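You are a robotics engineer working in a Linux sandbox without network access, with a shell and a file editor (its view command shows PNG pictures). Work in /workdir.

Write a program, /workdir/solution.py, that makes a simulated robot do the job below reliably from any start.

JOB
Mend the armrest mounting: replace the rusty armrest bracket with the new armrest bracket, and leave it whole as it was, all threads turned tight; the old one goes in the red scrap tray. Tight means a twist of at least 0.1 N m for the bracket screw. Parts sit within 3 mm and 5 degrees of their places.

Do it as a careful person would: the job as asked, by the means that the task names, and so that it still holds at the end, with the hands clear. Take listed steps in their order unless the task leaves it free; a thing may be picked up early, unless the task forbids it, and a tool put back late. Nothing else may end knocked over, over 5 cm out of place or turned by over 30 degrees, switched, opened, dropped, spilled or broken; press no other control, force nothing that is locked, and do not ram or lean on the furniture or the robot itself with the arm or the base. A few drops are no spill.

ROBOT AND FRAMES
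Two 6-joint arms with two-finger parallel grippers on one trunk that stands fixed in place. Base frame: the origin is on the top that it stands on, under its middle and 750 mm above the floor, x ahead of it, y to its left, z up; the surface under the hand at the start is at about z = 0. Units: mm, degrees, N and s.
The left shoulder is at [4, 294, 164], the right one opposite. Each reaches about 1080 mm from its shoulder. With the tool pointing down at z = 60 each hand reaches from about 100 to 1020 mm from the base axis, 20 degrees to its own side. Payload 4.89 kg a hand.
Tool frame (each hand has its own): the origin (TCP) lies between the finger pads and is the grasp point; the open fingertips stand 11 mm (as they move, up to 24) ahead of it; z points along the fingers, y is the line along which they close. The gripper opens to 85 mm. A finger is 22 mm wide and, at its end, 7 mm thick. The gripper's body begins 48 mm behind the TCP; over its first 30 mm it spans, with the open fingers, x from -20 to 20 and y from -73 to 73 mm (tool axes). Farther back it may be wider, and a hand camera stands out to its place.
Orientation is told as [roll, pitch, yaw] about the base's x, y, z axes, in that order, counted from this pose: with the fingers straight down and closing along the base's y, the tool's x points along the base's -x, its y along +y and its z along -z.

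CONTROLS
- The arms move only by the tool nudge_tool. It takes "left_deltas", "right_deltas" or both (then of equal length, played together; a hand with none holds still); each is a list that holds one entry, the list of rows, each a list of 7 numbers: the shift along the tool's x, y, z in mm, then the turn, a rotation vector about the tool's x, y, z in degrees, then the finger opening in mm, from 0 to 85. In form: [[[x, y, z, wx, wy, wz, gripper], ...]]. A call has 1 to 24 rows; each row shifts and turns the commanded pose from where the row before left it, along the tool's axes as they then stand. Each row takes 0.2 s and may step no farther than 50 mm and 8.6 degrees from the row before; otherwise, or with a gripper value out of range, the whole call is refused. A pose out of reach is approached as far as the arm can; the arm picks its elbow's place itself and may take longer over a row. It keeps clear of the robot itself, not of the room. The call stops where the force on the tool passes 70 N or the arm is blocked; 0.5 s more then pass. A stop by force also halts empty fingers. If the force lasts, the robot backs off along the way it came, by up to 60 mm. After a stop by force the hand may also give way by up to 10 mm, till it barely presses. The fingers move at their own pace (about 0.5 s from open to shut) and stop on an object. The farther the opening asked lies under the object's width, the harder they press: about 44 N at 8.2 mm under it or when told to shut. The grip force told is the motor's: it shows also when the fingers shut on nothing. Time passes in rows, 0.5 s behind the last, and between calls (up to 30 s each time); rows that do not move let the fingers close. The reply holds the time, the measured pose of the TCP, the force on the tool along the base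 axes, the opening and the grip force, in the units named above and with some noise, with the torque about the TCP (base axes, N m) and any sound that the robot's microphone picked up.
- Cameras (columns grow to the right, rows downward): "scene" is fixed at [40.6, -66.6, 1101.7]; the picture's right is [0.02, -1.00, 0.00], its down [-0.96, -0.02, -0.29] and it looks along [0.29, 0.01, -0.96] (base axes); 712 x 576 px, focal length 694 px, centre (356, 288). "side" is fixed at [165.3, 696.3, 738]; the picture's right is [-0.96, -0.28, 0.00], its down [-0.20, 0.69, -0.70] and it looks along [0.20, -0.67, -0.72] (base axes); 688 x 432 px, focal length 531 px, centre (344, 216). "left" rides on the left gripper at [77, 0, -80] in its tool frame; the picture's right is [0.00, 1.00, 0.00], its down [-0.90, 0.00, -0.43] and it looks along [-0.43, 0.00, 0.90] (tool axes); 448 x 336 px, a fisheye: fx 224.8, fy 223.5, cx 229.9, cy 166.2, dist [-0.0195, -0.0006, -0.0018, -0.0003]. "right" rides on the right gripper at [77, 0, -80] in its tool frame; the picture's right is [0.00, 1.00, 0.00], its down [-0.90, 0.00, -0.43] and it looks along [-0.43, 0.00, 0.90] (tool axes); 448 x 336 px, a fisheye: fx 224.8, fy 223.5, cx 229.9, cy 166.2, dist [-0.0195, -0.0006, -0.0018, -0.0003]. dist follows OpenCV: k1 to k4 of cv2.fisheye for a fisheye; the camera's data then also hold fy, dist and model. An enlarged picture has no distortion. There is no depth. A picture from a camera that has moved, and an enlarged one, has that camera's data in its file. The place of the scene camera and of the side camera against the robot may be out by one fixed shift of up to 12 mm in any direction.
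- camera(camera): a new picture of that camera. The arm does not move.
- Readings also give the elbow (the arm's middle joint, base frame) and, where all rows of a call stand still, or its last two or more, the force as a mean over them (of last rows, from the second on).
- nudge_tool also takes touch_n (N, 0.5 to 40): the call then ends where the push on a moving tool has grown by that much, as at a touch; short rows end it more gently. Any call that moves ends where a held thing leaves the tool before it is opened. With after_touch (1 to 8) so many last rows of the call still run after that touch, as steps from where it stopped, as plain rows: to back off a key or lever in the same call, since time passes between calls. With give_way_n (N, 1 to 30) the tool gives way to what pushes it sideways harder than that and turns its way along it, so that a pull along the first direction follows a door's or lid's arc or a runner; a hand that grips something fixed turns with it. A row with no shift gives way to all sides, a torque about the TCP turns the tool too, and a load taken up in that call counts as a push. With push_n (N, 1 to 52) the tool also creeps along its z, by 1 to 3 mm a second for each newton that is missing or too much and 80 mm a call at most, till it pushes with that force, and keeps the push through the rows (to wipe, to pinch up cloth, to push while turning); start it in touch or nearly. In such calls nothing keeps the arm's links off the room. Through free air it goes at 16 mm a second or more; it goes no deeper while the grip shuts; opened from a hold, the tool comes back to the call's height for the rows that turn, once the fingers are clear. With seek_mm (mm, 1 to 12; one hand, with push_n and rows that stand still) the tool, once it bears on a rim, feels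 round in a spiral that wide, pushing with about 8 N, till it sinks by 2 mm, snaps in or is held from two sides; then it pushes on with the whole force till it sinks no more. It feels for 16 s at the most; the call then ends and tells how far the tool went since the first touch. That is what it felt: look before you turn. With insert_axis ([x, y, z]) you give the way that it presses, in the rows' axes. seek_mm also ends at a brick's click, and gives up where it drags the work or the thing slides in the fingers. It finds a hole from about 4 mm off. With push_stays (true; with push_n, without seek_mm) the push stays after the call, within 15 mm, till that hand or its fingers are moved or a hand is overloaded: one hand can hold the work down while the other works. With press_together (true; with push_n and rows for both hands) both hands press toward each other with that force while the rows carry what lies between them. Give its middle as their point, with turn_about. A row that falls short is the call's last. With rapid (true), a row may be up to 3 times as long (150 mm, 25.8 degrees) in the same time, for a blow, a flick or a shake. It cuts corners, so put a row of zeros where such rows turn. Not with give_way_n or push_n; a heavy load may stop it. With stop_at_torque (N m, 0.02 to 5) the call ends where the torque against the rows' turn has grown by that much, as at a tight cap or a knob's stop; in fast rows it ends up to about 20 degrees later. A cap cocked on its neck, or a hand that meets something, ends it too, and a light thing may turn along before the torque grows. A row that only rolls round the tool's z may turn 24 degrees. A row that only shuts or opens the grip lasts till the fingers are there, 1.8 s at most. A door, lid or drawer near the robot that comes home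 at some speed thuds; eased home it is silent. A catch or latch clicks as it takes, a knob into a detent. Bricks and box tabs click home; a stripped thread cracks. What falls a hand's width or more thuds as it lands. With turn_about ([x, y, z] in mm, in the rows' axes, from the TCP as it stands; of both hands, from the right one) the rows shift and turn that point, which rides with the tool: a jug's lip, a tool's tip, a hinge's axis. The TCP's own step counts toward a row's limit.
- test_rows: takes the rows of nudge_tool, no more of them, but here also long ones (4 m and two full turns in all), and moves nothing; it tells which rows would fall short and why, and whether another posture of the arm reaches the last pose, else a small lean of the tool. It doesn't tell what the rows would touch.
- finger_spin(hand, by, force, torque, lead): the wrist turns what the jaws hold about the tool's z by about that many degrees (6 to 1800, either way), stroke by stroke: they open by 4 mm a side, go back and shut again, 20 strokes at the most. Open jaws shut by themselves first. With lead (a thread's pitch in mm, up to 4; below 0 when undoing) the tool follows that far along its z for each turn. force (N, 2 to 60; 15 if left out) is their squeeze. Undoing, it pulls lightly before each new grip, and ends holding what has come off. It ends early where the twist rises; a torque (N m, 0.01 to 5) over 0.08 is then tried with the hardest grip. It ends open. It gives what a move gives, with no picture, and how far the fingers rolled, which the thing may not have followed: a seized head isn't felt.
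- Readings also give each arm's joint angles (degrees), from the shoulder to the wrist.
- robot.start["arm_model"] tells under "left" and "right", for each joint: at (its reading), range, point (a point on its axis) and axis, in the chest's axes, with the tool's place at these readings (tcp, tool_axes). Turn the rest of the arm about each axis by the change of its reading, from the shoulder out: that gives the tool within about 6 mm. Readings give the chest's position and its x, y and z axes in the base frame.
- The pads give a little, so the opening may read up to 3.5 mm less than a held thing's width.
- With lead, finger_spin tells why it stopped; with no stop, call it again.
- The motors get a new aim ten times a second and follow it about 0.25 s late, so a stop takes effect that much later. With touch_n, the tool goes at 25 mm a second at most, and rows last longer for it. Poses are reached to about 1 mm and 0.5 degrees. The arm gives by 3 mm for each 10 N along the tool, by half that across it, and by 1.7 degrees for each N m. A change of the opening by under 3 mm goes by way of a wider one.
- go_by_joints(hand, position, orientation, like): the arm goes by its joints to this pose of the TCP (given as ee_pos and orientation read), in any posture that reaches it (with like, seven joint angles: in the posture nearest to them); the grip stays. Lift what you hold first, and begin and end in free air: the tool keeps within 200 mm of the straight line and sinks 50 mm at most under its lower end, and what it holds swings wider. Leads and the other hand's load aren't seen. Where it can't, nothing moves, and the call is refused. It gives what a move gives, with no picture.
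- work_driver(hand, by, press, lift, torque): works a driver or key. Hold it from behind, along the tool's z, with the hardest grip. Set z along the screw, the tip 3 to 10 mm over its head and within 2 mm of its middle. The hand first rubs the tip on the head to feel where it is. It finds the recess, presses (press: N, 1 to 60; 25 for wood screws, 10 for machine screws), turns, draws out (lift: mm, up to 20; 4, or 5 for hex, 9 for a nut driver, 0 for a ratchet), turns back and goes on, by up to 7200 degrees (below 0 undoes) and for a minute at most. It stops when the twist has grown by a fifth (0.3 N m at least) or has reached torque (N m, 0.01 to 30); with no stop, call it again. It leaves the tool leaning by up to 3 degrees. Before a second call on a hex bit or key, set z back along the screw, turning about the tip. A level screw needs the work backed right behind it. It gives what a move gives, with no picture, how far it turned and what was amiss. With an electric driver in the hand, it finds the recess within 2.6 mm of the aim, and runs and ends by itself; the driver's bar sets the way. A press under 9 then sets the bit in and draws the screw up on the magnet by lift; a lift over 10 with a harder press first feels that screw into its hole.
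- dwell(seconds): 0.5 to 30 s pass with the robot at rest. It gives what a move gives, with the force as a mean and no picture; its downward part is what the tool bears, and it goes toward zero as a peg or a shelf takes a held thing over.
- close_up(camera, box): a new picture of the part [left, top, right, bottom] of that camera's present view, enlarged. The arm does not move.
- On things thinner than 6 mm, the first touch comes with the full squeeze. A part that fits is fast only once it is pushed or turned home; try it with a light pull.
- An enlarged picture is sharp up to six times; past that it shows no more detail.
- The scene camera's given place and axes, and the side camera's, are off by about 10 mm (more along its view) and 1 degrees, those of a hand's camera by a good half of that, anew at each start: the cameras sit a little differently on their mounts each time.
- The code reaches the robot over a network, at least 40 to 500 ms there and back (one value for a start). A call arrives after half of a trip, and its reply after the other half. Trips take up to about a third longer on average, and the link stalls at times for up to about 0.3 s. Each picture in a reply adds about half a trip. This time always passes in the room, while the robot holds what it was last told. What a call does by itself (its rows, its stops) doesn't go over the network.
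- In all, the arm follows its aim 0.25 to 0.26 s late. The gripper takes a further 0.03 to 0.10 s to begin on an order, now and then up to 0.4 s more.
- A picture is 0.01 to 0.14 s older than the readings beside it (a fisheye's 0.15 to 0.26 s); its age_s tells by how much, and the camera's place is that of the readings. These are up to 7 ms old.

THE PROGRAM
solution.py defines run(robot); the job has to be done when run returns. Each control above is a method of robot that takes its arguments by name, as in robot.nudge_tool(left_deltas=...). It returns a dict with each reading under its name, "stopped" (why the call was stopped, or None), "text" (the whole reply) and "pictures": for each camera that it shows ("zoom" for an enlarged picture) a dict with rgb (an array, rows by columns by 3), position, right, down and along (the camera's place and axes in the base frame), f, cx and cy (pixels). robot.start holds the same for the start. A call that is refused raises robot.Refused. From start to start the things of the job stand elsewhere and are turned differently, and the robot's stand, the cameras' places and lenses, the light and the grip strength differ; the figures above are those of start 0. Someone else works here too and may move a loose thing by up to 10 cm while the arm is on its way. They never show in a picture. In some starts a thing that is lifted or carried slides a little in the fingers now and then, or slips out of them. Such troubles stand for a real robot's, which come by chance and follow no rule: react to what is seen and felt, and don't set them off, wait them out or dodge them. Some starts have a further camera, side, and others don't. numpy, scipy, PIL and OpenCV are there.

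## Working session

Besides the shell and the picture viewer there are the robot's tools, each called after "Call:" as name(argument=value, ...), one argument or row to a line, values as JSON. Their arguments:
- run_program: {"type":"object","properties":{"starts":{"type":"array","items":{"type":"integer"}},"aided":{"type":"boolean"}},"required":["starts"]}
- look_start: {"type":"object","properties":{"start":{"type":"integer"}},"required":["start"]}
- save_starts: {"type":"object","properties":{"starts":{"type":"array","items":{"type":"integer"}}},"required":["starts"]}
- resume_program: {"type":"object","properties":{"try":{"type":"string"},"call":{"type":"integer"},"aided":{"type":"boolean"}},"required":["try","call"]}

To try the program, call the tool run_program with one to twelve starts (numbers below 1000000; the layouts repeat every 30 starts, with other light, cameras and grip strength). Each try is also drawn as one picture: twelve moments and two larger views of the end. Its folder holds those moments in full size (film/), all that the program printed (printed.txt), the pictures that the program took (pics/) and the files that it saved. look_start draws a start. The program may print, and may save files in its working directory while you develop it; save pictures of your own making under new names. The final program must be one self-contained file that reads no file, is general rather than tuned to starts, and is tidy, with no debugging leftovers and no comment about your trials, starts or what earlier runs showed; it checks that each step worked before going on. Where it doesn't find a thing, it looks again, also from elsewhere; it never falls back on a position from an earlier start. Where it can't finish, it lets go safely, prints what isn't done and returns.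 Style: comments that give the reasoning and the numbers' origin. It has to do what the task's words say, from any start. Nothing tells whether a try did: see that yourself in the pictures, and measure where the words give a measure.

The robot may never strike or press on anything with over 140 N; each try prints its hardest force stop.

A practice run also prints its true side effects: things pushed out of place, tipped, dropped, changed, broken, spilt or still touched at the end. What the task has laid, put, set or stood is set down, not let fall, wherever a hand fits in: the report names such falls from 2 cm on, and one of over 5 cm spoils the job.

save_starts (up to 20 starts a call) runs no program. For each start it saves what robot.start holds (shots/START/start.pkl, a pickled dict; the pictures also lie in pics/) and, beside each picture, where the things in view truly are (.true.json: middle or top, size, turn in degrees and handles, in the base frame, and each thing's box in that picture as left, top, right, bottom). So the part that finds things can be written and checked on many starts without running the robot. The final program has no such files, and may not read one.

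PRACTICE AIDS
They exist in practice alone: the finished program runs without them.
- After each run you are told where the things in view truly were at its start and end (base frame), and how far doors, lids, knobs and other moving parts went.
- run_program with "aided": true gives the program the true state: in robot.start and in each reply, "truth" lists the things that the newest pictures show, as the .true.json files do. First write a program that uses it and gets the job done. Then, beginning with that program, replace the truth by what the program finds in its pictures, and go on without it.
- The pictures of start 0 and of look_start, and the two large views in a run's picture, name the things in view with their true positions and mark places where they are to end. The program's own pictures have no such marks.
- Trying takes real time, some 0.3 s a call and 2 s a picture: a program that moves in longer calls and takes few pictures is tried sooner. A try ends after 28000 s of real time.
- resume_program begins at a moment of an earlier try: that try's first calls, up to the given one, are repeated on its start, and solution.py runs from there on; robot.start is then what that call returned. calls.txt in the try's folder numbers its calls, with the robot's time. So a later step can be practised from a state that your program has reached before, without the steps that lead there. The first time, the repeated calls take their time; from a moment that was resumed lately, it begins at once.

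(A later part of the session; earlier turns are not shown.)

```bash
cd /workdir && ls && wc -l src/*.py && cat mk.sh && cat x7.py && cat hooks.py
```

```text
M.pkl
M20.pkl
dv.py
e1.py
e2.py
e3.py
e4.py
e5.py
e6.py
e7.py
f.sh
hooks.py
ik.py
layouts.pkl
lib0.py
mk.sh
mont.py
pics
pv.py
runs
shots
solution.py
src
start0
t1.py
t10.py
t11.py
t12.py
t13.py
t14.py
t15.py
t15b.py
t16.py
t17.py
t18.py
t19.py
t2.py
t20.py
t3.py
t4.py
t5.py
t6.py
t7.py
t8.py
t9.py
v
vis0.py
x1.py
x2.py
x3.py
x4.py
x5.py
x6.py
x7.py
  103 src/a_geo.py
  190 src/b_shapes.py
  285 src/c_eye.py
  150 src/d_arm.py
  256 src/e_handler.py
  534 src/f_job.py
 1518 total
#!/bin/sh
cd /workdir; if [ "$1" = final ]; then cat src/[a-f]_*.py > solution.py; else cat src/[a-f]_*.py hooks.py > solution.py; fi; python3 -m pyflakes solution.py 2>/dev/null; python3 -c "import solution" && wc -l solution.py

# data: drop the three screws and photograph them
def screws_true(): return [t for t in SPY[0].truth or [] if t['name'] == 'bracket screw']
def drop(self, k):
    rng = np.random.default_rng(int(abs(SPY[0].start['left_ee_pos'][0] * 10)) + k)
    arm = self.arm; s = self.screws[k]; self.take_screw(s); m = self.mount.pose[:3, 3]
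    spots = [(m[0] + rng.uniform(-70, 90), m[1] + rng.uniform(-40, 25)), (m[0] + rng.uniform(30, 90), m[1] + rng.uniform(60, 160)), (m[0] + rng.uniform(50, 95), m[1] + rng.uniform(150, 220))]
    x, y = spots[2 - k]
    self.go(level([x, y, 135], rng.uniform(-60, 60)) @ turn(y=rng.choice([0, 8, 15, 25, -15])) @ DOWN); arm.fingers(19); self.load = None; arm.rise(60, pace=30)
    arm.opening = 60; print('  dropped', k, round(x), round(y))
    self.look_round([x, y], 180); print('  wide p%03d' % SPY[0].n, [(t['centre'], t['tilt']) for t in screws_true()])
    T = [t for t in screws_true() if all(norm(np.array(t['centre'][:2]) - (b.pose @ h)[:2, 3]) > 5 for b, h in self.homes.values()) and t['centre'] not in SEEN]
    if not T: print('  not in view'); return
    t = min(T, key=lambda t: norm(np.array(t['centre'][:2]) - [x, y])); SEEN.append(t['centre']); c = np.array(t['centre'], float) + rng.normal(0, 2, 3)
    self.camera.take(c, 14); print('  zoom p%03d' % SPY[0].n, t['centre'], t['tilt'])
    for d, yaw, slant in ((230, -70, 26), (230, 70, 26), (220, 0, 26), (220, 0, 8)):
        goal = self.camera.vantage(c, d, yaw, slant)
        if self.arm.reaches(goal, self.height()): self.go(goal); self.camera.take(c, 14)
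SEEN = []
_steps = Job.steps
def steps(self):
    yield from list(_steps(self))[:6]
    for k in range(3): yield 'drop', self.drop, k
Job.steps, Job.drop = steps, drop


# ---------------------------------------------------------------- dev hooks
import pickle, time
np.set_printoptions(precision=1, suppress=True, linewidth=200)
class Spy:
    def __init__(s, robot):
        s.robot = robot; s.start = robot.start; s.last = robot.start; s.Refused = robot.Refused; s.n = 0; s.calls = 0; s.truth = robot.start.get('truth'); s.tag = ''
        if 'left' not in s.start.get('pictures', {}):
            s.start = dict(s.start, pictures={h: robot.camera(camera=h)['pictures'][h] for h in ('left', 'right')})
        if 'arm_model' not in s.start: s.start['arm_model'] = dict(left=dict(point=[[60, 420, 0]]), right=dict(point=[[60, -420, 0]]))
    def __getattr__(s, name):
        def call(**k):
            r = getattr(s.robot, name)(**k); s.calls += 1
            if 'left_ee_pos' in r: s.last = r
            if name == 'close_up':
                s.n += 1; s.truth = r.get('truth'); p = r['pictures']['zoom']
                d = dict(p, last={a: b for a, b in s.last.items() if a not in ('pictures', 'truth')}, truth=s.truth, mount=MOUNT[0], cast=CAST[k['camera']], side=k['camera'])
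                d['rgb'] = cv2.imencode('.png', p['rgb'])[1]
                pickle.dump(d, open('p%03d.pkl' % s.n, 'wb'))
            elif name != 'test_rows':
                for l in r['text'].split('\n'):
                    if l.startswith('heard'): print('      >', l, 't', r['t'])
            return r
        return call
    def st(s, tag='', h='left'):
        l = s.last; print('     ', tag, 't', l['t'], l[h+'_ee_pos'], l[h+'_orientation'], 'F', l[h+'_wrist_force'], 'T', l[h+'_ft_torque'], 'gap', l[h+'_finger_gap'], (l['stopped'] or '')[-40:] if tag not in ('touch',) else '')
MOUNT = [np.zeros(6)]
SPY = [None]; CAST = {}
_cinit = Camera.__init__
def cinit(self, arm): _cinit(self, arm); CAST[arm.side] = self.cast
Camera.__init__ = cinit
NAMES = {id(v): k for k, v in list(globals().items()) if isinstance(v, Shape)}
def true_poses(shape):
    n = NAMES[id(shape)]; out = []
    for t in SPY[0].truth or []:
        if 'centre' not in t: continue
        c = np.array(t['centre'], float); y = t.get('yaw', 0); m = t['name']
        if (m == 'armrest bracket' and n == 'NEW') or (m == 'rusty armrest bracket' and n in ('RUSTY', 'COVERED')): out.append((c, (0, 25, 4), t))
        if m == 'screw cover' and n == 'COVER': out.append((c, (0, 0, 8.5), t))
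        if m == 'screw block' and n == 'BLOCK': out.append((c, (0, 0, -6), t))
        if m == 'red scrap tray' and n == 'TRAY': out.append((c, (0, 0, -12.5), t))
        if m == 'tool block' and n == 'STAND': out.append((c, (42, 0, -35), t))
        if m == 'typist seat' and n == 'BARE': out.append((c, (0, -155, -32), t))
        if m == 'bracket screw' and n == 'SCREW': out.append((c, (0, 0, -7.5), t))
        if m == 'electric cross screwdriver shaft' and n == 'DRIVER' and t.get('pivot'): out.append((np.array(t['pivot'], float), (0, 0, -220), t))
    return out
_fit = fit; LASTFIT = []
def fit(*a, **k):
    r = _fit(*a, **k); LASTFIT.append(round(float(r[1]), 2)); return r
_locate = locate; LOG = []
def locate(shape, picture, guesses, radius, doubt, *more):
    LASTFIT.clear(); t0 = time.process_time(); pose = _locate(shape, picture, guesses, radius, doubt, *more); n = NAMES[id(shape)]; s = SPY[0]
    LOG.append(dict(n=s.n, shape=n, pose=pose, guesses=guesses, radius=radius, doubt=doubt, screens=[(p, [k for k, v in globals().items() if isinstance(v, Shape) and so in v.solids][:1]) for p, so in picture.screens[5:]]))
    pickle.dump(LOG, open('log.pkl', 'wb'))
    ref = pose if pose is not None else guesses[0]; T = sorted(true_poses(shape), key=lambda o: norm(apply(ref, o[1]) - o[0]))
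    e = 'err %s tilt %s/%.0f' % (apply(ref, T[0][1]) - T[0][0], T[0][2].get('tilt'), lean(ref)) if T else ''
    tints = [round(picture.tint(apply(ref, p), c), 1) for p, c in shape.patches]
    print('   p%03d' % s.n, n, 'OK' if pose is not None else 'NONE', ref[:3, 3], '%.1f' % heading(ref), [LASTFIT[0], max(LASTFIT)], tints, e)
    return pose
_calibrate = calibrate
def calibrate(*a):
    r = _calibrate(*a); MOUNT[0] = r[0]; print('   calib', r[0], r[1][:3, 3], round(r[2], 2)); return r
_nudge = Arm.nudge; MOVES = []
def nudge(self, poses, **o):
    g0 = self.gap; a0 = self.aim; p0 = self.pose
    try: r = _nudge(self, poses, **o)
    except Trouble: SPY[0].st('STOP', self.side); raise
    MOVES.append((self.side, a0, p0, poses[-1], self.pose, len(poses), o, r, SPY[0].last['t'], self.force))
    if r or 'push_n' in o or (len(poses) == 1 and g0 - self.gap > 3): SPY[0].st('touch' if r else 'push' if o else 'grip', self.side)
    return r
Arm.nudge = nudge
_release = Handler.release
def release(self, pose):
    print('      release: off', between(pose, self.arm.pose @ self.grip)); _release(self, pose)
Handler.release = release
_run = run
def run(robot):
    import builtins, io, traceback
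    SPY[0] = Spy(robot); f = open('dev.txt', 'w'); P = builtins.print
    def pr(*a, **k):
        text = ' '.join(map(str, a))
        if not text.startswith(' '): text += '   [t %.0f, call %d]' % (SPY[0].last['t'], SPY[0].calls)
        P(text, file=f, flush=True)
        if not text.startswith((' ', 'done')): P(text[:170])
    globals()['print'] = pr
    try: _run(SPY[0])
    except Exception: pr(' ' + traceback.format_exc()); pr('CRASH', traceback.format_exc().split('\n')[-2])
    pickle.dump(MOVES, open('moves.pkl', 'wb'))
_drive_in = Job.drive_in
def drive_in(self):
    n = len(MOVES); r = _drive_in(self); print('      in:', ' '.join('%.1f/%.0f' % (m[4][2, 3], m[9][2]) for m in MOVES[n:]), 'T', self.arm.torque, r); return r
Job.drive_in = drive_in
_run_screw = Job.run_screw
def run_screw(self, screw, mount, inward):
    r = _run_screw(self, screw, mount, inward)
    if not r: print('MISS of the bit')
    return r
Job.run_screw = run_screw
_match = match_brass
def match_brass(shape, pictures, guesses, radius):
    pose = _match(shape, pictures, guesses, radius); s = SPY[0]; ref = pose if pose is not None else guesses[0]
    T = sorted(true_poses(shape), key=lambda o: norm(apply(ref, o[1]) - o[0]))
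    print('   p%03d' % s.n, 'BRASS', 'OK' if pose is not None else 'NONE', ref[:3, 3], 'tilt %.0f' % lean(ref), 'to %.0f' % bearing(-ref[:3, 2]), 'err %s tilt %s' % (apply(ref, T[0][1]) - T[0][0], T[0][2].get('tilt')) if T else '')
    return pose
def _say(name):
    f = getattr(Job, name)
    def g(self, *a): print('    --', name, 't', SPY[0].last['t'], 'call', SPY[0].calls); return f(self, *a)
    setattr(Job, name, g)
for _n in ('recover', 'lay_out', 'stand_up'): _say(_n)
```

```bash
cd /workdir && cat src/f_job.py
```

```text
# ----------------------------------------------------------------------- the job

def leaning(grasp, leans=(0, 10, 15, 20, 25)):
    """A grasp, then the same with the hand leant about its closing line, as near the arm's foot it must be."""
    return [grasp @ turn(y=angle) for angle in leans]


def tilts(*angles):
    """No tilt, and tilts by each of these angles to all sides, about 8 degrees apart."""
    return [np.eye(4)] + [turn(*apply(turn(z=side), [angle, 0, 0])) for angle in angles
                          for side in np.linspace(0, 360, 4 * round(angle / 5 + 0.5), endpoint=False)]


def stray_grasps(pose):
    """Hand poses that take a screw at this pose, each with the width that it meets, the handiest first.

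    The first for a lying screw takes its head by the pads' corner, so that the shank sticks out, away from the camera.
    """
    head, middle, tip = apply(pose, [(0, 0, -2.5), (0, 0, -SCREW_LENGTH / 2), SCREW_TIP])
    leans = [(0, 0), (0, -6), (0, 6), (25, -6), (-25, 6)]  # the hand's lean, and its shift along the pads
    if 40 < lean(pose) < 140:
        along, leans = bearing(tip - head), leans[1::-1] + leans[2:]
        holds = [(head, along + yaw, 11) for yaw in (0, 180)] + [(middle, along + yaw, 15) for yaw in (90, 270)]
    else:
        point, width = (head, 11) if lean(pose) < 40 else (tip - 1.5 * UP, 6)
        holds = [(point, yaw, width) for yaw in (0, -45, 45, -90, 90)]
    # The camera never points ahead, where the leaflet stands.
    return [(level(point, yaw) @ turn(y=angle) @ shift(aside, 0, fingertip(width) - 4) @ DOWN, width)
            for angle, aside in leans for point, yaw, width in holds if abs(wrap(yaw)) < 96]


# Grasps, as hand poses in the thing's frame. The fingertips stop 2 to 3 mm over what lies under them.
COVER_GRASPS = leaning(shift(z=28) @ DOWN, (0,))
BRACKET_GRASPS = leaning(level([0, SOCKET_Y, 28], 90) @ DOWN, (0, -10, -15, -20, -25))
DRIVER_GRASPS = leaning(shift(z=-19) @ DOWN)
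SCREW_GRASP = shift(z=18.6) @ DOWN
SCREW_SQUEEZE = 5.0  # the opening asked for on a head of 11 mm: about 30 N
SCREW_TIP = (0, 0, -SCREW_LENGTH)
# How a stray screw may rest: on its tip, on its head, or on the rims of both.
ATTITUDES = [np.eye(4), turn(x=180)] + [turn(z=yaw) @ turn(y=-75) for yaw in range(0, 360, 10)]
# As far as the gripper's body can lean over the seat. A hole takes the 12 degrees that a lying screw then still leans.
STAND_UP = turn(y=63) @ DOWN
COVER_PARK, SPARE_PLACE = shift(40, -110, -PLATE), shift(20, -195)  # free places on the seat, in the mount's frame
MEETING = level([420, 40, 449], 45)  # the driver's pose when the right hand comes to its bar
RIGHT_PARK = level([480, -480, 400]) @ DOWN
LOOSE = HEAD_HEIGHT + THREAD  # the head's top over the plate, when the screw is not turned in
PARKED = SCREW_LENGTH - BLOCK_BORE  # the head's top over the block
TIGHT = 0.17  # N m: the 0.1 asked for, and a margin for the noise of two readings
RECESS = 2.0  # how deep the bit sits in a head


class Job(Handler):

    def __init__(self, robot):
        super().__init__(robot)
        self.helper = Arm(robot, 'right')
        self.helper_camera = Camera(self.helper)
        lying = [raised(LYING, z) for z in (SEAT_Z, 0)]
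        self.mount = Thing('armrest mounting', COVERED, [MOUNT_Z])
        self.cover = Thing('cover', COVER, [SEAT_Z, MOUNT_Z + 8, 0], (-90, 90))
        self.rusty = Thing('rusty bracket', RUSTY, [MOUNT_Z] + lying)
        self.new = Thing('new bracket', NEW, [REST_Z] + lying)
        self.block = Thing('screw block', BLOCK, [BLOCK_HEIGHT], (-180, 0))
        self.tray = Thing('red tray', TRAY, [TRAY_Z], (-90, 90))
        self.driver = Thing('electric driver', DRIVER, [DRIVER_Z], (-45, 45))
        self.stand = Thing("driver's stand", STAND, [STAND_Z], (-90, 90))
        self.screws = [Thing('screw', SCREW, [SEAT_Z]) for _ in SCREW_HOLES]
        # For each screw that stands in a hole: the thing with the hole, and the head's pose in its frame.
        self.homes = {screw: (self.mount, shift(x, 0, HEAD_HEIGHT)) for screw, x in zip(self.screws, SCREW_HOLES)}
        self.fumbles = 0  # how many grasps at a stray screw have failed in a row
        self.way = None  # whether the driver's bar was last seen set to drive in

    def screens(self):
        screens = [(SCREW, base.pose @ head) for base, head in self.homes.values() if base.pose is not None]
        return screens + ([(BARE, self.mount.pose)] if self.mount.shape in (RUSTY, NEW) else [])

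    def steps(self):
        """The steps in their order: what each does, its method and that method's arguments."""
        yield 'the things found', self.get_bearings
        yield 'the cover taken off', self.cover_off
        for k, screw in enumerate(self.screws):
            yield f'screw {k + 1} undone', self.drive, screw, False
        yield 'the driver put back', self.return_driver
        for k, screw in enumerate(self.screws):
            yield f'screw {k + 1} taken out', self.move_screw, screw, self.block, shift(BLOCK_HOLES[k]), PARKED
        yield 'the rusty bracket in the tray', self.scrap_rusty
        yield 'the new bracket on the pins', self.fit_new
        for k, screw in reversed(list(enumerate(self.screws))):
            yield f'screw {k + 1} put in', self.move_screw, screw, self.mount, shift(SCREW_HOLES[k]), LOOSE
        for k, screw in enumerate(self.screws):
            yield f'screw {k + 1} driven tight', self.drive, screw, True
        yield 'the driver put back', self.return_driver
        yield 'the cover put on', self.cover_on

    def give_up(self):
        """Sets down what is still held, by touch, and takes the hand clear."""
        try:
            if self.check_hold() and self.load is self.driver:
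                self.persist(self.return_driver, tries=2)
        except Unfinished:
            pass
        try:
            if self.check_hold():
                x, y = (self.mount.pose @ SPARE_PLACE)[:2, 3]
                self.go(level([x, y, self.height()]) @ DOWN)
                self.arm.move(at_height(self.arm.aim, SEAT_Z + 20), pace=5, touch=6)
                self.release(self.arm.pose @ self.grip)
            self.arm.move(at_height(self.arm.aim, max(300, self.arm.aim[2, 3])))
        except Trouble as trouble:
            print('the hand could not be taken clear:', trouble)

    # ------------------------------------------------------------ looking round

    def get_bearings(self):
        self.arm.opening = 60
        self.arm.move(at_height(self.arm.aim, 420))
        self.helper.move(at_height(self.helper.aim, RIGHT_PARK[2, 3]), RIGHT_PARK)
        if not self.camera.mount.any():
            self.calibrate()
        # Everything is found before anything is undone, and while the hand is empty and its view free.
        things = self.mount, self.new, self.tray, self.driver
        for place in LOOKOUTS:
            missing = [thing for thing in things if thing.pose is None]
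            if not missing:
                return
            picture = self.look_round(place)
            for thing in missing:
                thing.pose = self.sight(thing, picture)
        if any(thing.pose is None for thing in things):
            raise Trouble('not seen: ' + ', '.join(thing.name for thing in things if thing.pose is None))

    def calibrate(self):
        """Learns how the camera sits on the hand, from looks at the block from several sides."""
        middle = self.survey(self.block, 250)[:3, 3]
        views = []
        # Yaw, pitch, distance and side step. The side steps lead away from the leaflet behind the block.
        for yaw, pitch, distance, side in ((0, 0, 190, 0), (-80, 0, 210, -45), (-80, -20, 240, 0), (0, 20, 230, 50),
                                           (80, 0, 210, 45), (80, -20, 300, 0), (0, 0, 330, 0)):
            goal = self.camera.vantage(middle, distance, yaw, 25, pitch) @ shift(y=side)
            if self.arm.reaches(goal, 0):
                self.arm.move(*self.arm.route(goal, 0))
                picture = self.camera.take(middle, 78)
                pose = locate(BLOCK, picture, [self.block.pose @ turn(z=a) for a in range(-6, 7, 2)], 28,
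                              [3, 3, 10, 0, 0, 3])
                views += [(picture, pose)] if pose is not None else []
        if len(views) < 5:
            raise Trouble('too few looks showed the screw block')
        mount, self.block.pose, share = calibrate(BLOCK, *zip(*views), BLOCK_HEIGHT)
        if share < 0.6:
            raise Trouble('the looks at the screw block do not agree')
        self.camera.mount = mount

    # ---------------------------------------------------------------- the cover

    def beside(self, seat, offset):
        """A vantage for find(): the load is held at this offset from its seat, and leaves the view free."""
        return lambda pose: pose @ shift(*offset) @ seat @ inv(self.grip)

    def cover_off(self):
        if self.cover.pose is None:
            self.cover.pose = self.survey(self.mount)
        if not self.load:
            self.pick(self.cover, COVER_GRASPS, 32, 40)
            self.lift(30)
        self.set_down(self.mount.pose @ COVER_PARK, 0, 8)
        self.mount.shape = RUSTY

    def cover_on(self):
        arm = self.arm
        if not self.load:
            self.pick(self.cover, COVER_GRASPS, 32, 40)
            self.lift(30)
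        mount = self.find(self.mount, self.beside(np.eye(4), (60, -65, 70)))
        self.inspect()  # here, over the dark seat: over the bracket, its edges would pass for the cover's
        self.go(raised(mount, PIN_TOP + 12) @ inv(self.grip))
        arm.move(raised(mount, PIN_TOP + 6) @ inv(self.grip), pace=5)
        # The cover fits its pins closely, and is fast once it has snapped onto them.
        arm.sound = ''
        self.lower(self.grip[:3, 3], mount[:3, 3], PIN_TOP, 4, 4)
        if 'snap' not in arm.sound:
            arm.nudge([arm.aim] * 4, push_n=15, seek_mm=3)
        if not self.check_hold() or (arm.pose @ self.grip)[2, 3] > mount[2, 3] + 5:
            raise Trouble('the cover has not gone onto its pins')
        self.release(mount)
        if 'snap' not in arm.sound:
            self.press(raised(mount, COVER_HEIGHT))
        miss = between(mount, self.survey(self.cover, 180))
        if norm(miss[:3]) > 3 or norm(miss[3:]) > 3 or 'snap' not in arm.sound:
            raise Trouble('the cover has not snapped into its place')

    def press(self, top):
        """Presses on a place with the shut fingers."""
        arm = self.arm
        arm.fingers(0)
        arm.move(raised(top, fingertip(0) + 10) @ DOWN, pace=10)
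        arm.move(raised(top, fingertip(0) - 4) @ DOWN, pace=3, touch=5)
        arm.nudge([arm.aim] * 8, push_n=30)
        arm.rise(40)
        arm.fingers(60)

    # ------------------------------------------------------------- the brackets

    def scrap_rusty(self):
        if not self.load:
            if self.rusty.pose is None:
                self.rusty.pose = self.mount.pose
            self.pick(self.rusty, BRACKET_GRASPS, 48, 45)
            self.lift(35)
        self.mount.shape = BARE

        def vantage(tray):
            # The bracket leaves the view free straight under the camera; at 370 mm it passes over the driver.
            goal = self.camera.vantage(tray[:3, 3], 370, heading(tray) + 90, 0)
            return self.reachable(shift(out) @ goal for out in (0, 50, 100, 150))

        tray = self.find(self.tray, vantage)
        # Near the arm's foot the hand has to lean outward: the bracket then lands on its far end first.
        far_end = shift(100, 0, TRAY_FLOOR - TRAY_Z)
        seats = [far_end @ turn(y=tilt) @ shift(-88 if tilt else -100) @ turn(z=yaw) @ shift(y=-33) @ LYING
                 for tilt in (0, 4, 8, 12, 16) for yaw in (0, 180)]
        goal = shift(8) @ self.reachable(shift(-8) @ tray @ seat @ inv(self.grip) for seat in seats)
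        self.set_down(goal @ self.grip, TRAY_Z, 8)
        self.arm.rise(150, pace=45)
        inside = between(self.survey(self.tray, 340), self.survey(self.rusty, 300))
        if abs(inside[0]) > 30 or abs(inside[1]) > 50:
            raise Trouble('the rusty bracket is not in the tray')

    def fit_new(self):
        if not self.load:
            self.pick(self.new, BRACKET_GRASPS, 48, 45)
            self.lift(35)
        mount = self.find(self.mount, self.beside(np.eye(4), (0, 50, 45)))
        self.set_down(mount, PIN_TOP + PLATE, 4, force=6)
        miss = between(mount, self.survey(self.new))
        if norm(miss[:3]) > 2.5 or norm(miss[3:]) > 3:
            raise Trouble('the new bracket is not in its place')
        self.mount.shape, self.mount.pose = NEW, at_height(level(self.new.pose[:3, 3], heading(self.new.pose)), MOUNT_Z)

    # --------------------------------------------------------------- the screws

    def over_hole(self, base, hole):
        """Brings the fingers over a hole, and gives the hole's pose as seen from there."""
        def vantage(pose):
            # The fingers hide what lies ahead of them, so they stand past the thing's middle.
            x, y, z = (pose @ hole)[:3, 3]
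            return level([max(x, pose[0, 3] + 30), y, z + 65]) @ DOWN
        return level((self.find(base, vantage) @ hole)[:3, 3])

    def stands(self, hole, height):
        """Whether a screw stands in this hole, upright or leaning, with its head at this height."""
        pivot = raised(hole, -3)
        guesses = [pivot @ tilt @ shift(z=height + 3) for tilt in tilts(7, 13, 19)]
        pose = locate(SCREW, self.camera.take(guesses[0][:3, 3], 14), guesses, 5, [1, 1, 0, 3, 3, 0], 0.66)
        return pose is not None and norm(apply(pose, [0, 0, -height - 3]) - pivot[:3, 3]) < 2.5

    def see_load(self, last, pads):
        if self.load.shape is not SCREW:
            return super().see_load(last, pads)
        # A screw is too small for its size to tell its distance, so its depth in the fingers is kept.
        # Its tip is seen to about 1.5 mm, no better than the grip tells it, so only a clear change counts.
        picture, head = self.camera.take(apply(last, SCREW.points), 6), shift(z=-HEAD_HEIGHT / 2)
        near, share = fit(SCREW, picture, last, [1, 1, 0, 1.5, 1.5, 0])
        pose = near if share > 0.55 else None
        if share < 0.72:
            guesses = [last @ head @ tilt @ inv(head) for tilt in tilts(8, 16, 24, 32, 40)]
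            other = locate(SCREW, picture, guesses, 6, [1, 1, 0, 4, 4, 0], max(0.6, share + 0.12))
            pose = pose if other is None else other
        if pose is None:
            return None
        moved = norm(apply(pose - last, SCREW_TIP)) > 2 or lean(inv(last) @ pose) > 7
        return pose if moved else last

    def at_home(self, screw):
        """Whether a screw stands in the hole in which it was left. If not, it counts as strayed."""
        if screw not in self.homes:
            return False
        base, head = self.homes[screw]
        self.arm.opening = 11 + SCREW_PLAY
        for yaw in (0, -35):
            hole = self.over_hole(base, at_height(head, 0))
            screw.pose = raised(hole, head[2, 3])
            self.go(raised(hole, 50) @ turn(z=yaw) @ DOWN)
            if self.stands(hole, head[2, 3]):
                return True
        del self.homes[screw]
        return False

    def take_screw(self, screw):
        """Sees to it that the screw hangs upright in the fingers."""
        if self.load and self.attempt >= 2:  # it sits badly, so it is better taken anew
            self.lay_out()
        for _ in range(5):
            if not self.load and self.at_home(screw):
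                self.seize(screw, screw.pose @ SCREW_GRASP, 11, SCREW_SQUEEZE)
                self.lift(22)
                del self.homes[screw]
            elif not self.load:
                self.recover(screw)
            if lean(DOWN @ self.grip) < 20:
                return
            if lean(STAND_UP @ self.grip) < 22 and apply(self.grip, SCREW_TIP)[0] < -16:  # 5 mm past the pads
                self.stand_up(screw)
            else:
                self.lay_out()
        raise Trouble('the screw has not come upright')

    def insert(self, hole, height, attitude):
        """Stands the screw that is held in a hole, with its head at this height."""
        depth = SCREW_LENGTH - height
        self.set_down(raised(hole, -depth) @ attitude @ shift(z=SCREW_LENGTH), depth, depth - 2.5, SCREW_TIP, force=3)

    def move_screw(self, screw, base, hole, height):
        self.take_screw(screw)
        place = self.over_hole(base, hole)
        self.insert(place, height, np.eye(4))
        self.homes[screw] = base, raised(hole, height)
        if not self.stands(place, height) and not self.at_home(screw):
            raise Trouble('the screw does not stand in its hole')

    # ------------------------------------------------- a screw that has got away

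    def brass_spots(self, screw):
        """Places where wide looks from two sides agree on a speck of brass that is none of the other screws."""
        others = np.array([pose[:3, 3] for shape, pose in self.screens() if shape is SCREW]).reshape(-1, 3)
        last, earlier = screw.pose[:2, 3], []
        for place in [last + side for side in ((0, 0), (0, 120), (-90, -60), (80, 60), (0, 240))] + list(LOOKOUTS):
            picture = self.look_round(place, 220)
            size = 11 * picture.focal / (picture.eye[2] - SEAT_Z / 2)
            lines = [(picture.eye, sight) for sight in picture.specks(size, 7)
                     if all(norm(np.cross(others - picture.eye, sight), axis=1) > 9)]
            for line, other in product(lines, earlier):
                if norm(np.cross(line[1], other[1])) > 0.12:  # else the crossing tells no height
                    spot, miss = crossing([line, other])
                    if miss < 2 and -12 < spot[2] < MOUNT_Z + SOCKET_TOP + 15:
                        yield spot
            earlier += lines

    def find_stray(self, screw):
        self.arm.opening, tried = 60, []
        for spot in self.brass_spots(screw):
            if any(norm(spot - other) < 12 for other in tried):
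                continue
            tried.append(spot)
            pictures = []
            for yaw in (-75, 0, 75):
                goal = self.camera.vantage(spot, max(230, 240 - spot[2]), yaw, 27)
                if self.arm.reaches(goal, self.height()):
                    self.go(goal)
                    pictures.append(self.camera.take(spot, 24))
            guesses = [shift(*spot) @ attitude @ shift(z=SCREW_LENGTH / 2) for attitude in ATTITUDES]
            pose = match_brass(SCREW, pictures, guesses, 15) if pictures else None
            if pose is not None:
                return pose
        raise Unfinished('a screw is lost')

    def clashes(self, grasp, width):
        """How many points of the hand would meet the things that are known, on its way down to a grasp."""
        points = np.vstack([apply(raised(grasp, z), hand_points(width + SCREW_PLAY)) for z in (3, 30, 60, 90)])
        things = [(thing.shape, thing.pose) for thing in (self.mount, self.block, self.cover, self.new, self.tray)]
        return sum(np.sum(solid.holds(apply(inv(pose), points), 1.5))
                   for shape, pose in things + self.screens() + [(SEAT, self.mount.pose)] for solid in shape.solids)

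    def recover(self, screw):
        """Finds a stray screw and picks it up as it stands or lies, by a grasp that has room."""
        screw.pose = self.find_stray(screw)
        grasps = sorted(stray_grasps(screw.pose), key=lambda choice: self.clashes(*choice))
        for grasp, width in grasps[self.fumbles:]:
            if self.arm.reaches(grasp, self.height()):
                self.fumbles += 1
                self.arm.opening = width + SCREW_PLAY
                self.go(raised(grasp, 40))
                if lean(screw.pose) < 1:  # a screw that is round has no heading of its own
                    screw.pose = level(screw.pose[:3, 3], heading(grasp))
                self.seize(screw, grasp, width, max(0.0, width - 6.0))
                self.lift(25)
                self.fumbles = 0
                return
        raise Unfinished('a screw lies out of reach')

    def lay_out(self):
        """Lays the screw that is held in the middle of the seat, its tip away from the robot."""
        arm, on_head = self.arm, self.grip[2, 2] > 0.7
        way = np.array([0, 1, 0]) if on_head else -self.grip[:3, 2]  # where the tip will point, in the tool frame
        place = (self.mount.pose @ SPARE_PLACE)[:3, 3]
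        hands = [level(place, yaw) @ DOWN for yaw in sorted(range(-150, 121, 15), key=abs)]
        hand = self.reachable(raised(hand, 50) for hand in sorted(hands, key=lambda hand: -round(hand[0, :3] @ way, 1)))
        self.go(hand)
        arm.move(raised(hand, -35), pace=2, touch=3)
        arm.fingers(self.width + SCREW_PLAY)
        self.load.pose, self.load = arm.pose @ self.grip, None
        if on_head:  # a finger tips it over
            arm.move(arm.aim @ shift(y=18), pace=2)
        arm.rise(50)

    def stand_up(self, screw):
        """Stands a screw that is held lying in the bracket's near hole, which is free while one is on its way.

        The hand leans over, camera up and away from the shoulder, so that the wrist stays high.
        """
        hole = shift(SCREW_HOLES[0])
        place = self.over_hole(self.mount, hole)
        self.arm.rise(90, pace=30)
        hand = self.reachable(raised(place, 20) @ turn(z=yaw) @ STAND_UP @ shift(z=-20) for yaw in (-90, -70, -110, -45))
        held = hand @ self.grip
        self.insert(place, LOOSE, shift(*-held[:3, 3]) @ held)
        self.homes[screw] = self.mount, raised(hole, LOOSE)
        self.arm.rise(90, pace=30)

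    # --------------------------------------------------------------- the driver

    def take_driver(self):
        if not self.load:
            self.pick(self.driver, DRIVER_GRASPS, 42, 65)
            self.stand.pose = at_height(self.driver.pose, STAND_Z)
            self.lift(DRIVER_Z - 20)

    def return_driver(self):
        self.take_driver()
        seat = shift(z=DRIVER_Z - STAND_Z)
        self.go(raised(self.stand.pose @ seat, DRIVER_Z - 20) @ inv(self.grip))
        stand = self.find(self.stand, self.beside(seat, (12, 0, STAND_BORE + 30)))
        self.set_down(stand @ seat, STAND_BORE, 8, (0, 0, -DRIVER_LENGTH), force=6)

    def set_bar(self, inward):
        """The right hand pushes the driver's bar across: with its green end in, it drives in."""
        helper = self.helper
        self.go(MEETING @ inv(self.grip))
        self.inspect()
        # The open fingers come level round the bar, 3 mm under its middle to stay clear of the body.
        fork = self.arm.pose @ self.grip @ shift(z=-BAR_DEPTH - 3) @ turn(y=-80) @ DOWN
        ready = fork @ shift(z=-120)
        helper.move(shift(60, -60, 0) @ ready, ready)

        def drives_in():
            picture = self.helper_camera.take(fork[:3, 3], 45)
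            red, green = (np.sum(picture.likeness(picture.rgb, colour) > 0.75) for colour in (RED, GREEN))
            return bool(red > green)

        self.way = drives_in()
        if self.way != inward:
            helper.move(fork, pace=20)
            helper.move(fork @ shift(y=-21 if inward else 21), pace=1.5, touch=8)
            helper.move(fork, ready, pace=20)
            self.way = drives_in()
        helper.move(shift(60, -60, 0) @ ready, RIGHT_PARK)
        if self.way != inward:
            raise Trouble("the driver's bar has not gone across")

    def drive(self, screw, inward):
        """Sets the bit in a screw's recess and presses, which starts the motor, till the screw moves no more."""
        self.take_driver()
        if self.way != inward:
            self.set_bar(inward)
        arm, head = self.arm, self.homes[screw][1]
        seat = head @ shift(z=DRIVER_LENGTH)
        mount = self.find(self.mount, self.beside(seat, (55, 0, 25)))
        self.go(raised(mount @ seat, 12) @ inv(self.grip))
        self.inspect()
        arm.move(raised(mount @ seat, 7) @ inv(self.grip), pace=5)
        # The driver's swing between the pads is what the camera tells least well, so a miss is made up along x.
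        for aside in (0, -3, 3):
            if self.run_screw(screw, shift(aside) @ mount, inward):
                return
        raise Trouble('the screw has not followed the driver')

    def run_screw(self, screw, mount, inward):
        """One go with the driver. Tells whether the screw has ended where it should."""
        arm, head = self.arm, self.homes[screw][1]
        tip, top = apply(self.grip, [0, 0, -DRIVER_LENGTH]), (mount @ head)[:3, 3]

        def standing():
            """How far the screw stands out of its thread, if the bit is in its recess."""
            return apply(arm.pose, tip)[2] + RECESS - mount[2, 3] - HEAD_HEIGHT

        arm.bring(tip, top + 3 * UP, pace=3)
        self.homes[screw] = self.mount, at_height(head, LOOSE)  # as high as it may stand from now on
        if not arm.bring(tip, top - (head[2, 3] + 2) * UP, pace=1, touch=3):
            raise Trouble('the bit met no screw')
        before = standing()
        stopped = self.drive_in() if inward else self.drive_out()
        after = standing()
        arm.rise(15, pace=5)
        # A bit that rides on the head's rim also stands high, but it does not rise.
        out = after > (THREAD / 2 if after > before + 2.5 else THREAD - 1)
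        if not (after < THREAD / 3 if inward else out):
            return False
        if not stopped:
            raise Trouble('the screw has not come to its stop')
        self.homes[screw] = self.mount, at_height(head, HEAD_HEIGHT if inward else LOOSE)
        return True

    def drive_out(self):
        """Keeps a steady push while the screw rises. Tells whether it has ceased to rise."""
        arm, heights = self.arm, []
        for _ in range(6):
            arm.nudge([arm.aim] * 20, push_n=12, insert_axis=[float(c) for c in -arm.aim[2, :3]])
            heights.append(arm.pose[2, 3])
            if len(heights) > 1 and abs(heights[-1] - heights[-2]) < 0.6:
                return True
        return False

    def drive_in(self):
        """Follows the screw down a millimetre at a time. Tells whether it has come to a stop.

        The motor runs from a push of 7 N on and the arm gives, so the screw sets the pace. Once it is
        home, the twist leaps to about 0.5 N m and lifts the bit out of the recess: the wrist feels that
        twist, or the push that builds up. To push on would only hammer the driver up in the fingers.
        """
        arm = self.arm
        idle_force, idle_torque, stalls = arm.force[2], arm.torque[2], 0
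        for _ in range(20):
            pace = 0 if arm.force[2] - idle_force > 11.5 else 0.25
            arm.nudge([raised(arm.aim, -pace * row) for row in (1, 2, 3, 4)])
            stalls += pace == 0
            if arm.torque[2] - idle_torque > TIGHT or stalls == 2:
                return True
        return False


def run(robot):
    job = Job(robot)
    steps = list(job.steps())
    for done, (words, action, *arguments) in enumerate(steps):
        try:
            job.persist(action, *arguments)
        except Unfinished as reason:
            print('stopped:', reason)
            print('not done:', '; '.join(step[0] for step in steps[done:]))
            job.give_up()
            return
        print('done:', words)
    job.arm.move(at_height(job.arm.aim, 300))
```

```bash
cd /workdir && cat src/a_geo.py src/b_shapes.py
```

```text
"""Replace the rusty armrest bracket of a seat by the new one.

Order of work: cover off, screws undone with the electric driver and stood in
their block, rusty bracket into the red tray, new bracket onto the pins, screws
in and driven tight, cover on.

The left hand does the work; the right one only pushes the driver's bar across.
Every place comes from the left hand's camera: a thing is found by its outline
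and colours, then its edge model is fitted to the picture. The same fit tells
how a thing sits in the fingers, so a slide there is allowed for. Lengths are in
mm, angles in degrees, poses are 4 x 4 matrices in the base frame.
"""
from functools import cache
from itertools import product

import cv2
import numpy as np
from scipy.optimize import least_squares
from scipy.spatial import ConvexHull
from scipy.spatial.transform import Rotation


class Trouble(Exception):
    """A step did not go as it should; it may be begun again with a new look."""


class Unfinished(Exception):
    """A step has failed too often, and the job cannot go on."""


# --------------------------------------------------------------------- poses

def shift(x=0.0, y=0.0, z=0.0):
    pose = np.eye(4)
    pose[:3, 3] = x, y, z
    return pose


def turn(x=0.0, y=0.0, z=0.0):
    """The turn by a rotation vector."""
    pose = np.eye(4)
    pose[:3, :3] = Rotation.from_rotvec([x, y, z], degrees=True).as_matrix()
    return pose


def step(six):
    """A shift and a rotation vector, as in a row of nudge_tool, as a pose."""
    return shift(*six[:3]) @ turn(*six[3:])


def between(first, second):
    """The step that leads from one pose to another, in the axes of the first."""
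    change = inv(first) @ second
    return np.r_[change[:3, 3], Rotation.from_matrix(change[:3, :3]).as_rotvec(degrees=True)]


def apply(pose, points):
    return np.asarray(points, float) @ pose[:3, :3].T + pose[:3, 3]


def unit(vectors):
    return vectors / (norm(vectors, axis=-1, keepdims=True) + 1e-12)


def wrap(angle):
    return (angle + 180.0) % 360.0 - 180.0


def heading(pose):
    """The turn about the vertical, read from the y axis (a hand's closing line)."""
    return np.degrees(np.arctan2(-pose[0, 1], pose[1, 1]))


def lean(pose):
    """The angle between a thing's z axis and the vertical."""
    return np.degrees(np.arccos(np.clip(pose[2, 2], -1, 1)))


def level(point, yaw=0.0):
    return shift(*point) @ turn(z=yaw)


def raised(pose, by):
    return shift(z=by) @ pose


def at_height(pose, z):
    return raised(pose, z - pose[2, 3])


def crossing(lines):
    """The point nearest to some lines (each a point and a unit direction), and by how much they miss it."""
    across = [np.eye(3) - np.outer(way, way) for _, way in lines]
    place = np.linalg.solve(sum(across), sum(a @ point for a, (point, _) in zip(across, lines)))
    return place, max(norm(np.cross(place - point, way)) for point, way in lines)


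def bearing(vector):
    return np.degrees(np.arctan2(vector[1], vector[0]))


inv, norm = np.linalg.inv, np.linalg.norm
DOWN = turn(y=180)  # the tool's axes at the orientation [0, 0, 0]


# -------------------------------------------------------------------- shapes

class Solid:
    """A convex body, given by its corners."""

    def __init__(self, corners):
        self.hull = ConvexHull(corners)
        self.planes = np.unique(self.hull.equations.round(6), axis=0)

    def hides(self, points, eye):
        """For which points the line of sight to the eye passes through this body."""
        sight = eye - points
        height = (points + 0.3 * unit(sight)) @ self.planes[:, :3].T + self.planes[:, 3]
        rate = sight @ self.planes[:, :3].T + 1e-9
        enters = np.where(rate < 0, -height / rate, 0).max(axis=-1)
        leaves = np.where(rate > 0, -height / rate, 1).min(axis=-1)
        return np.maximum(enters, 0) < np.minimum(leaves, 1)

    def holds(self, points, margin):
        """Which points lie in this body or within `margin` of its faces."""
        return np.all(points @ self.planes[:, :3].T + self.planes[:, 3] < margin, axis=1)

    def edges(self):
        """The two ends of each edge and the normals of the two faces that meet in it."""
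        hull = self.hull
        for face, neighbours in enumerate(hull.neighbors):
            for corner, other in enumerate(neighbours):
                normals = hull.equations[[face, other], :3]
                if other > face and normals[0] @ normals[1] < 0.9999:
                    yield (*hull.points[np.delete(hull.simplices[face], corner)], *normals)


class Shape:
    """What a camera can see of a thing.

    solids: its convex parts. marks: closed lines on its faces (holes, print), each
    with the face's normal. patches: points, and the colour that they show from above.
    spacing: the distance between its edge points, which also sets how finely it is searched for.
    tolerance: how far its real edges may lie from these.
    """

    def __init__(self, solids, marks=(), patches=(), spacing=3.0, tolerance=0.4):
        self.solids, self.patches, self.spacing, self.tolerance = solids, patches, spacing, tolerance
        lines = [(*edge, owner) for owner, solid in enumerate(solids) for edge in solid.edges()]
        lines += [(a, b, normal, normal, -1) for loop, normal in marks for a, b in sides(loop)]
        samples = [(point, unit(b - a), front, back, owner, length / spacing)
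                   for a, b, front, back, owner in lines for point, length in spread(a, b, spacing)]
        self.points, self.tangents, self.front, self.back, self.owner, lengths = map(np.array, zip(*samples))
        # Two faces that meet at under 50 degrees show no line, except as an outline.
        self.sharp = (np.sum(self.front * self.back, axis=1) < 0.64) | (self.owner < 0)
        # Marks are flat, so neither shade nor a side face shifts them: they count more.
        self.weights = lengths * np.where(self.owner < 0, 3.0, 1.0)

    def visible(self, eye):
        """The indices of the edge points that an eye (in the shape's frame) sees as edges."""
        sight = unit(eye - self.points)
        front, back = np.sum(sight * self.front, axis=1), np.sum(sight * self.back, axis=1)
        index = np.flatnonzero((front * back < 0) | (self.sharp & (np.minimum(front, back) > 0.1)))
        for owner, solid in enumerate(self.solids):
            index = index[(self.owner[index] == owner) | ~solid.hides(self.points[index], eye)]
        return index


def sides(loop):
    return zip(loop, np.roll(loop, -1, axis=0))


def spread(a, b, spacing):
    """Points along a line, each with the length that it stands for."""
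    count = max(1, round(norm(b - a) / spacing))
    return [(a + (b - a) * (k + 0.5) / count, norm(b - a) / count) for k in range(count)]


def circle(radius, x=0.0, y=0.0, z=0.0, corners=24):
    angles = np.arange(corners) * 2 * np.pi / corners
    return np.column_stack([radius * np.cos(angles), radius * np.sin(angles), 0 * angles]) + [x, y, z]


def oblong(half_x, half_y, y=0.0, z=0.0, rounding=0.0):
    quarters = circle(rounding, corners=12)
    loop = []
    for k, (sx, sy) in enumerate(((1, 1), (-1, 1), (-1, -1), (1, -1))):
        arc = quarters[np.arange(3 * k, 3 * k + 4) % 12] if rounding else quarters[:1]
        loop.append(arc + [sx * (half_x - rounding), y + sy * (half_y - rounding), z])
    return np.vstack(loop)


def box(xs, ys, zs):
    return Solid([(x, y, z) for x in xs for y in ys for z in zs])


def turned(profile, x=0.0):
    """A round body from (radius, z) pairs."""
    return Solid(np.vstack([circle(radius, x, 0, z) for radius, z in profile]))


def dots(xs, ys, z):
    return np.array([(x, y, z) for x in xs for y in ys], float)


def fingertip(gap):
    """How far the fingertips stand ahead of the TCP; they swing on links 57 mm long."""
    return 24.3 - 57 + np.sqrt(57 ** 2 - (gap / 2 - 5.5) ** 2)


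def gripper_solids(gap):
    """The parts of the gripper that can get in its own camera's way, in the tool frame."""
    tip, inner = fingertip(gap), gap / 2
    solids = [box((-38, 38), (-45, 45), (-120, -55))]
    for side in (-1, 1):
        solids.append(box((-11.5, 11.5), (side * (inner + 0.6), side * (inner + 15)), (tip - 40, tip + 0.5)))
        knuckle = dots((-20, 20), (side * (inner + 8), side * (inner + 34)), tip - 34)
        solids.append(Solid(np.vstack([knuckle, dots((-21, 21), (side * 4, side * 70), -70)])))
    return solids


@cache
def hand_points(gap):
    """Points on the edges of the gripper and of its camera's housing, in the tool frame."""
    return Shape(gripper_solids(gap) + [box((55, 100), (-25, 25), (-110, -60))], spacing=5).points


# Colours, as ranges of red/green and of blue/green that hold under any light.
GREY = ((0.85, 1.12), (0.88, 1.3))
WOOD = ((1.08, 1.45), (0.55, 0.85))
RUST = ((1.3, 2.6), (0.6, 1.1))
RED = ((1.9, 20.0), (0.7, 1.5))
GREEN = ((0.02, 0.6), (0.2, 0.9))
YELLOW = ((1.1, 1.7), (0.01, 0.4))
BRASS = ((0.95, 1.3), (0.3, 0.85))

# The parts' sizes, measured in calibrated close pictures. A bracket's frame lies
# in its middle hole on top of the plate, x along the holes, y toward the socket.
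# The "mount" is the frame of a bracket that sits on the seat. The cover's frame
# lies in its open underside, that of any other thing in the middle of its top.
UP = np.array([0.0, 0.0, 1.0])
SCREW_HOLES, PIN_HOLES, BLOCK_HOLES = (-66.0, 0.0, 66.0), (-33.0, 33.0), (-34.0, 0.0, 34.0)
PLATE, PIN_TOP, COVER_HEIGHT, BLOCK_HEIGHT, BLOCK_BORE = 5.0, 11.0, 17.0, 12.0, 7.5
SCREW_LENGTH, HEAD_HEIGHT, THREAD = 15.0, 4.0, 6.5  # THREAD: how far a screw turns in
SOCKET_Y, SOCKET_TOP, SOCKET_BOTTOM = 61.0, 25.0, -17.0
DRIVER_LENGTH, BAR_DEPTH, STAND_BORE = 220.0, 118.0, 64.0
# Heights over the table.
MOUNT_Z, SEAT_Z, REST_Z, TRAY_Z, TRAY_FLOOR, DRIVER_Z, STAND_Z = 75.0, 70.0, 33.0, 25.0, 4.0, 226.0, 70.0
# On a flat top a bracket lies on its plate's far edge and its socket: 12 mm in 72.
LYING = shift(z=8.9) @ turn(x=9.5)

BRACKET_SOLIDS = [box((-88, 88), (-24, 24), (-PLATE, 0)), box((-24, 24), (24, 48), (-PLATE, 0)),
                  box((-24, 24), (48, 74), (SOCKET_BOTTOM, SOCKET_TOP))]


def bracket(colour):
    return Shape(BRACKET_SOLIDS, marks=[(circle(3.9, x), UP) for x in SCREW_HOLES + PIN_HOLES],
                 patches=[(dots(range(-70, 71, 20), (-19, 19), 0), colour),
                          (dots((-15, 0, 15), (30, 38), 0), colour)])


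def driver():
    """A yellow body with a black cross on top and a black pad on two sides, its nose and its shaft."""
    rings = [(5.5 * (1 - np.sin(a)), 5.5 * (1 - np.cos(a))) for a in np.radians([0, 30, 60, 85])]
    body = Solid(np.vstack([oblong(20.7 - inset, 20.7 - inset, z=z, rounding=5.51 - inset)
                            for inset, depth in rings for z in (0.3 - depth, depth - 108.3)]))
    cross = np.vstack([apply(turn(z=90 * k), [(5, -1, 0.4), (5, 1, 0.4), (1, 1, 0.4)]) for k in range(4)])
    pad = np.array([(21.1, 12.85, -30), (21.1, -12.85, -30), (21.1, -12.85, -102), (21.1, 12.85, -102)])
    return Shape([body, turned([(14, -108), (14, -124), (5, -134)]), turned([(3.2, -134), (3.2, -208)])],
                 marks=[(cross, UP)] + [(pad * [side, 1, 1], np.array([side, 0, 0])) for side in (-1, 1)],
                 patches=[(dots((-12, 12), (-12, 12), 0), YELLOW)])


NEW, RUSTY, DRIVER = bracket(GREY), bracket(RUST), driver()
COVER = Shape([box((-84, 84), (-16, 16), (0, COVER_HEIGHT))],
              patches=[(dots(range(-70, 71, 20), (-8, 8), COVER_HEIGHT), GREY)])
COVERED = Shape(BRACKET_SOLIDS + COVER.solids, patches=COVER.patches + RUSTY.patches[1:])
# The bare seat shows its two pins, and three threaded inserts in patches of bare wood.
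BARE = Shape([turned([(3, -PLATE), (3, PIN_TOP - 1.5), (1.8, PIN_TOP)], x) for x in PIN_HOLES],
             marks=[(circle(radius, x, z=-PLATE), UP) for x in SCREW_HOLES for radius in (3.6, 5.1)], spacing=2,
             patches=[(np.vstack([circle(8, x, z=-PLATE, corners=4) for x in SCREW_HOLES]), WOOD),
                      (dots((-45, -22, 22, 45), (-8, 8), -PLATE), GREY)])
SEAT = Shape([box((-200, 200), (-335, 25), (-MOUNT_Z, -PLATE))], spacing=50)  # in the mount's frame
BLOCK = Shape([box((-50, 50), (-16, 16), (-BLOCK_HEIGHT, 0))], marks=[(circle(3.9, x), UP) for x in BLOCK_HOLES],
              patches=[(dots((-44, -17, 17, 44), (-9, 9), 0), WOOD)])
TRAY = Shape([Solid(np.vstack([oblong(110, 70, rounding=12), oblong(105, 65, z=-TRAY_Z, rounding=8)]))],
             patches=[(dots((-90, -45, 0, 45, 90), (-50, 0, 50), -12), RED)], spacing=6, tolerance=1.0)
# The stand's frame lies in the electric driver's hole.
STAND = Shape([box((-53, 137), (-35, 35), (-STAND_Z, 0))], marks=[(circle(5.3), UP)], spacing=4,
              patches=[(dots((-40, -20, 20), (-22, 0, 22), 0), WOOD)])
SCREW = Shape([turned([(4.27, 0), (5.5, -1.3), (5.5, -HEAD_HEIGHT)]),
               turned([(2.95, -HEAD_HEIGHT), (2.95, 1.6 - SCREW_LENGTH), (1.6, -SCREW_LENGTH)])],
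              marks=[(circle(4.27), UP)], patches=[(circle(3.8, corners=8), BRASS)], spacing=0.45, tolerance=0.15)
```

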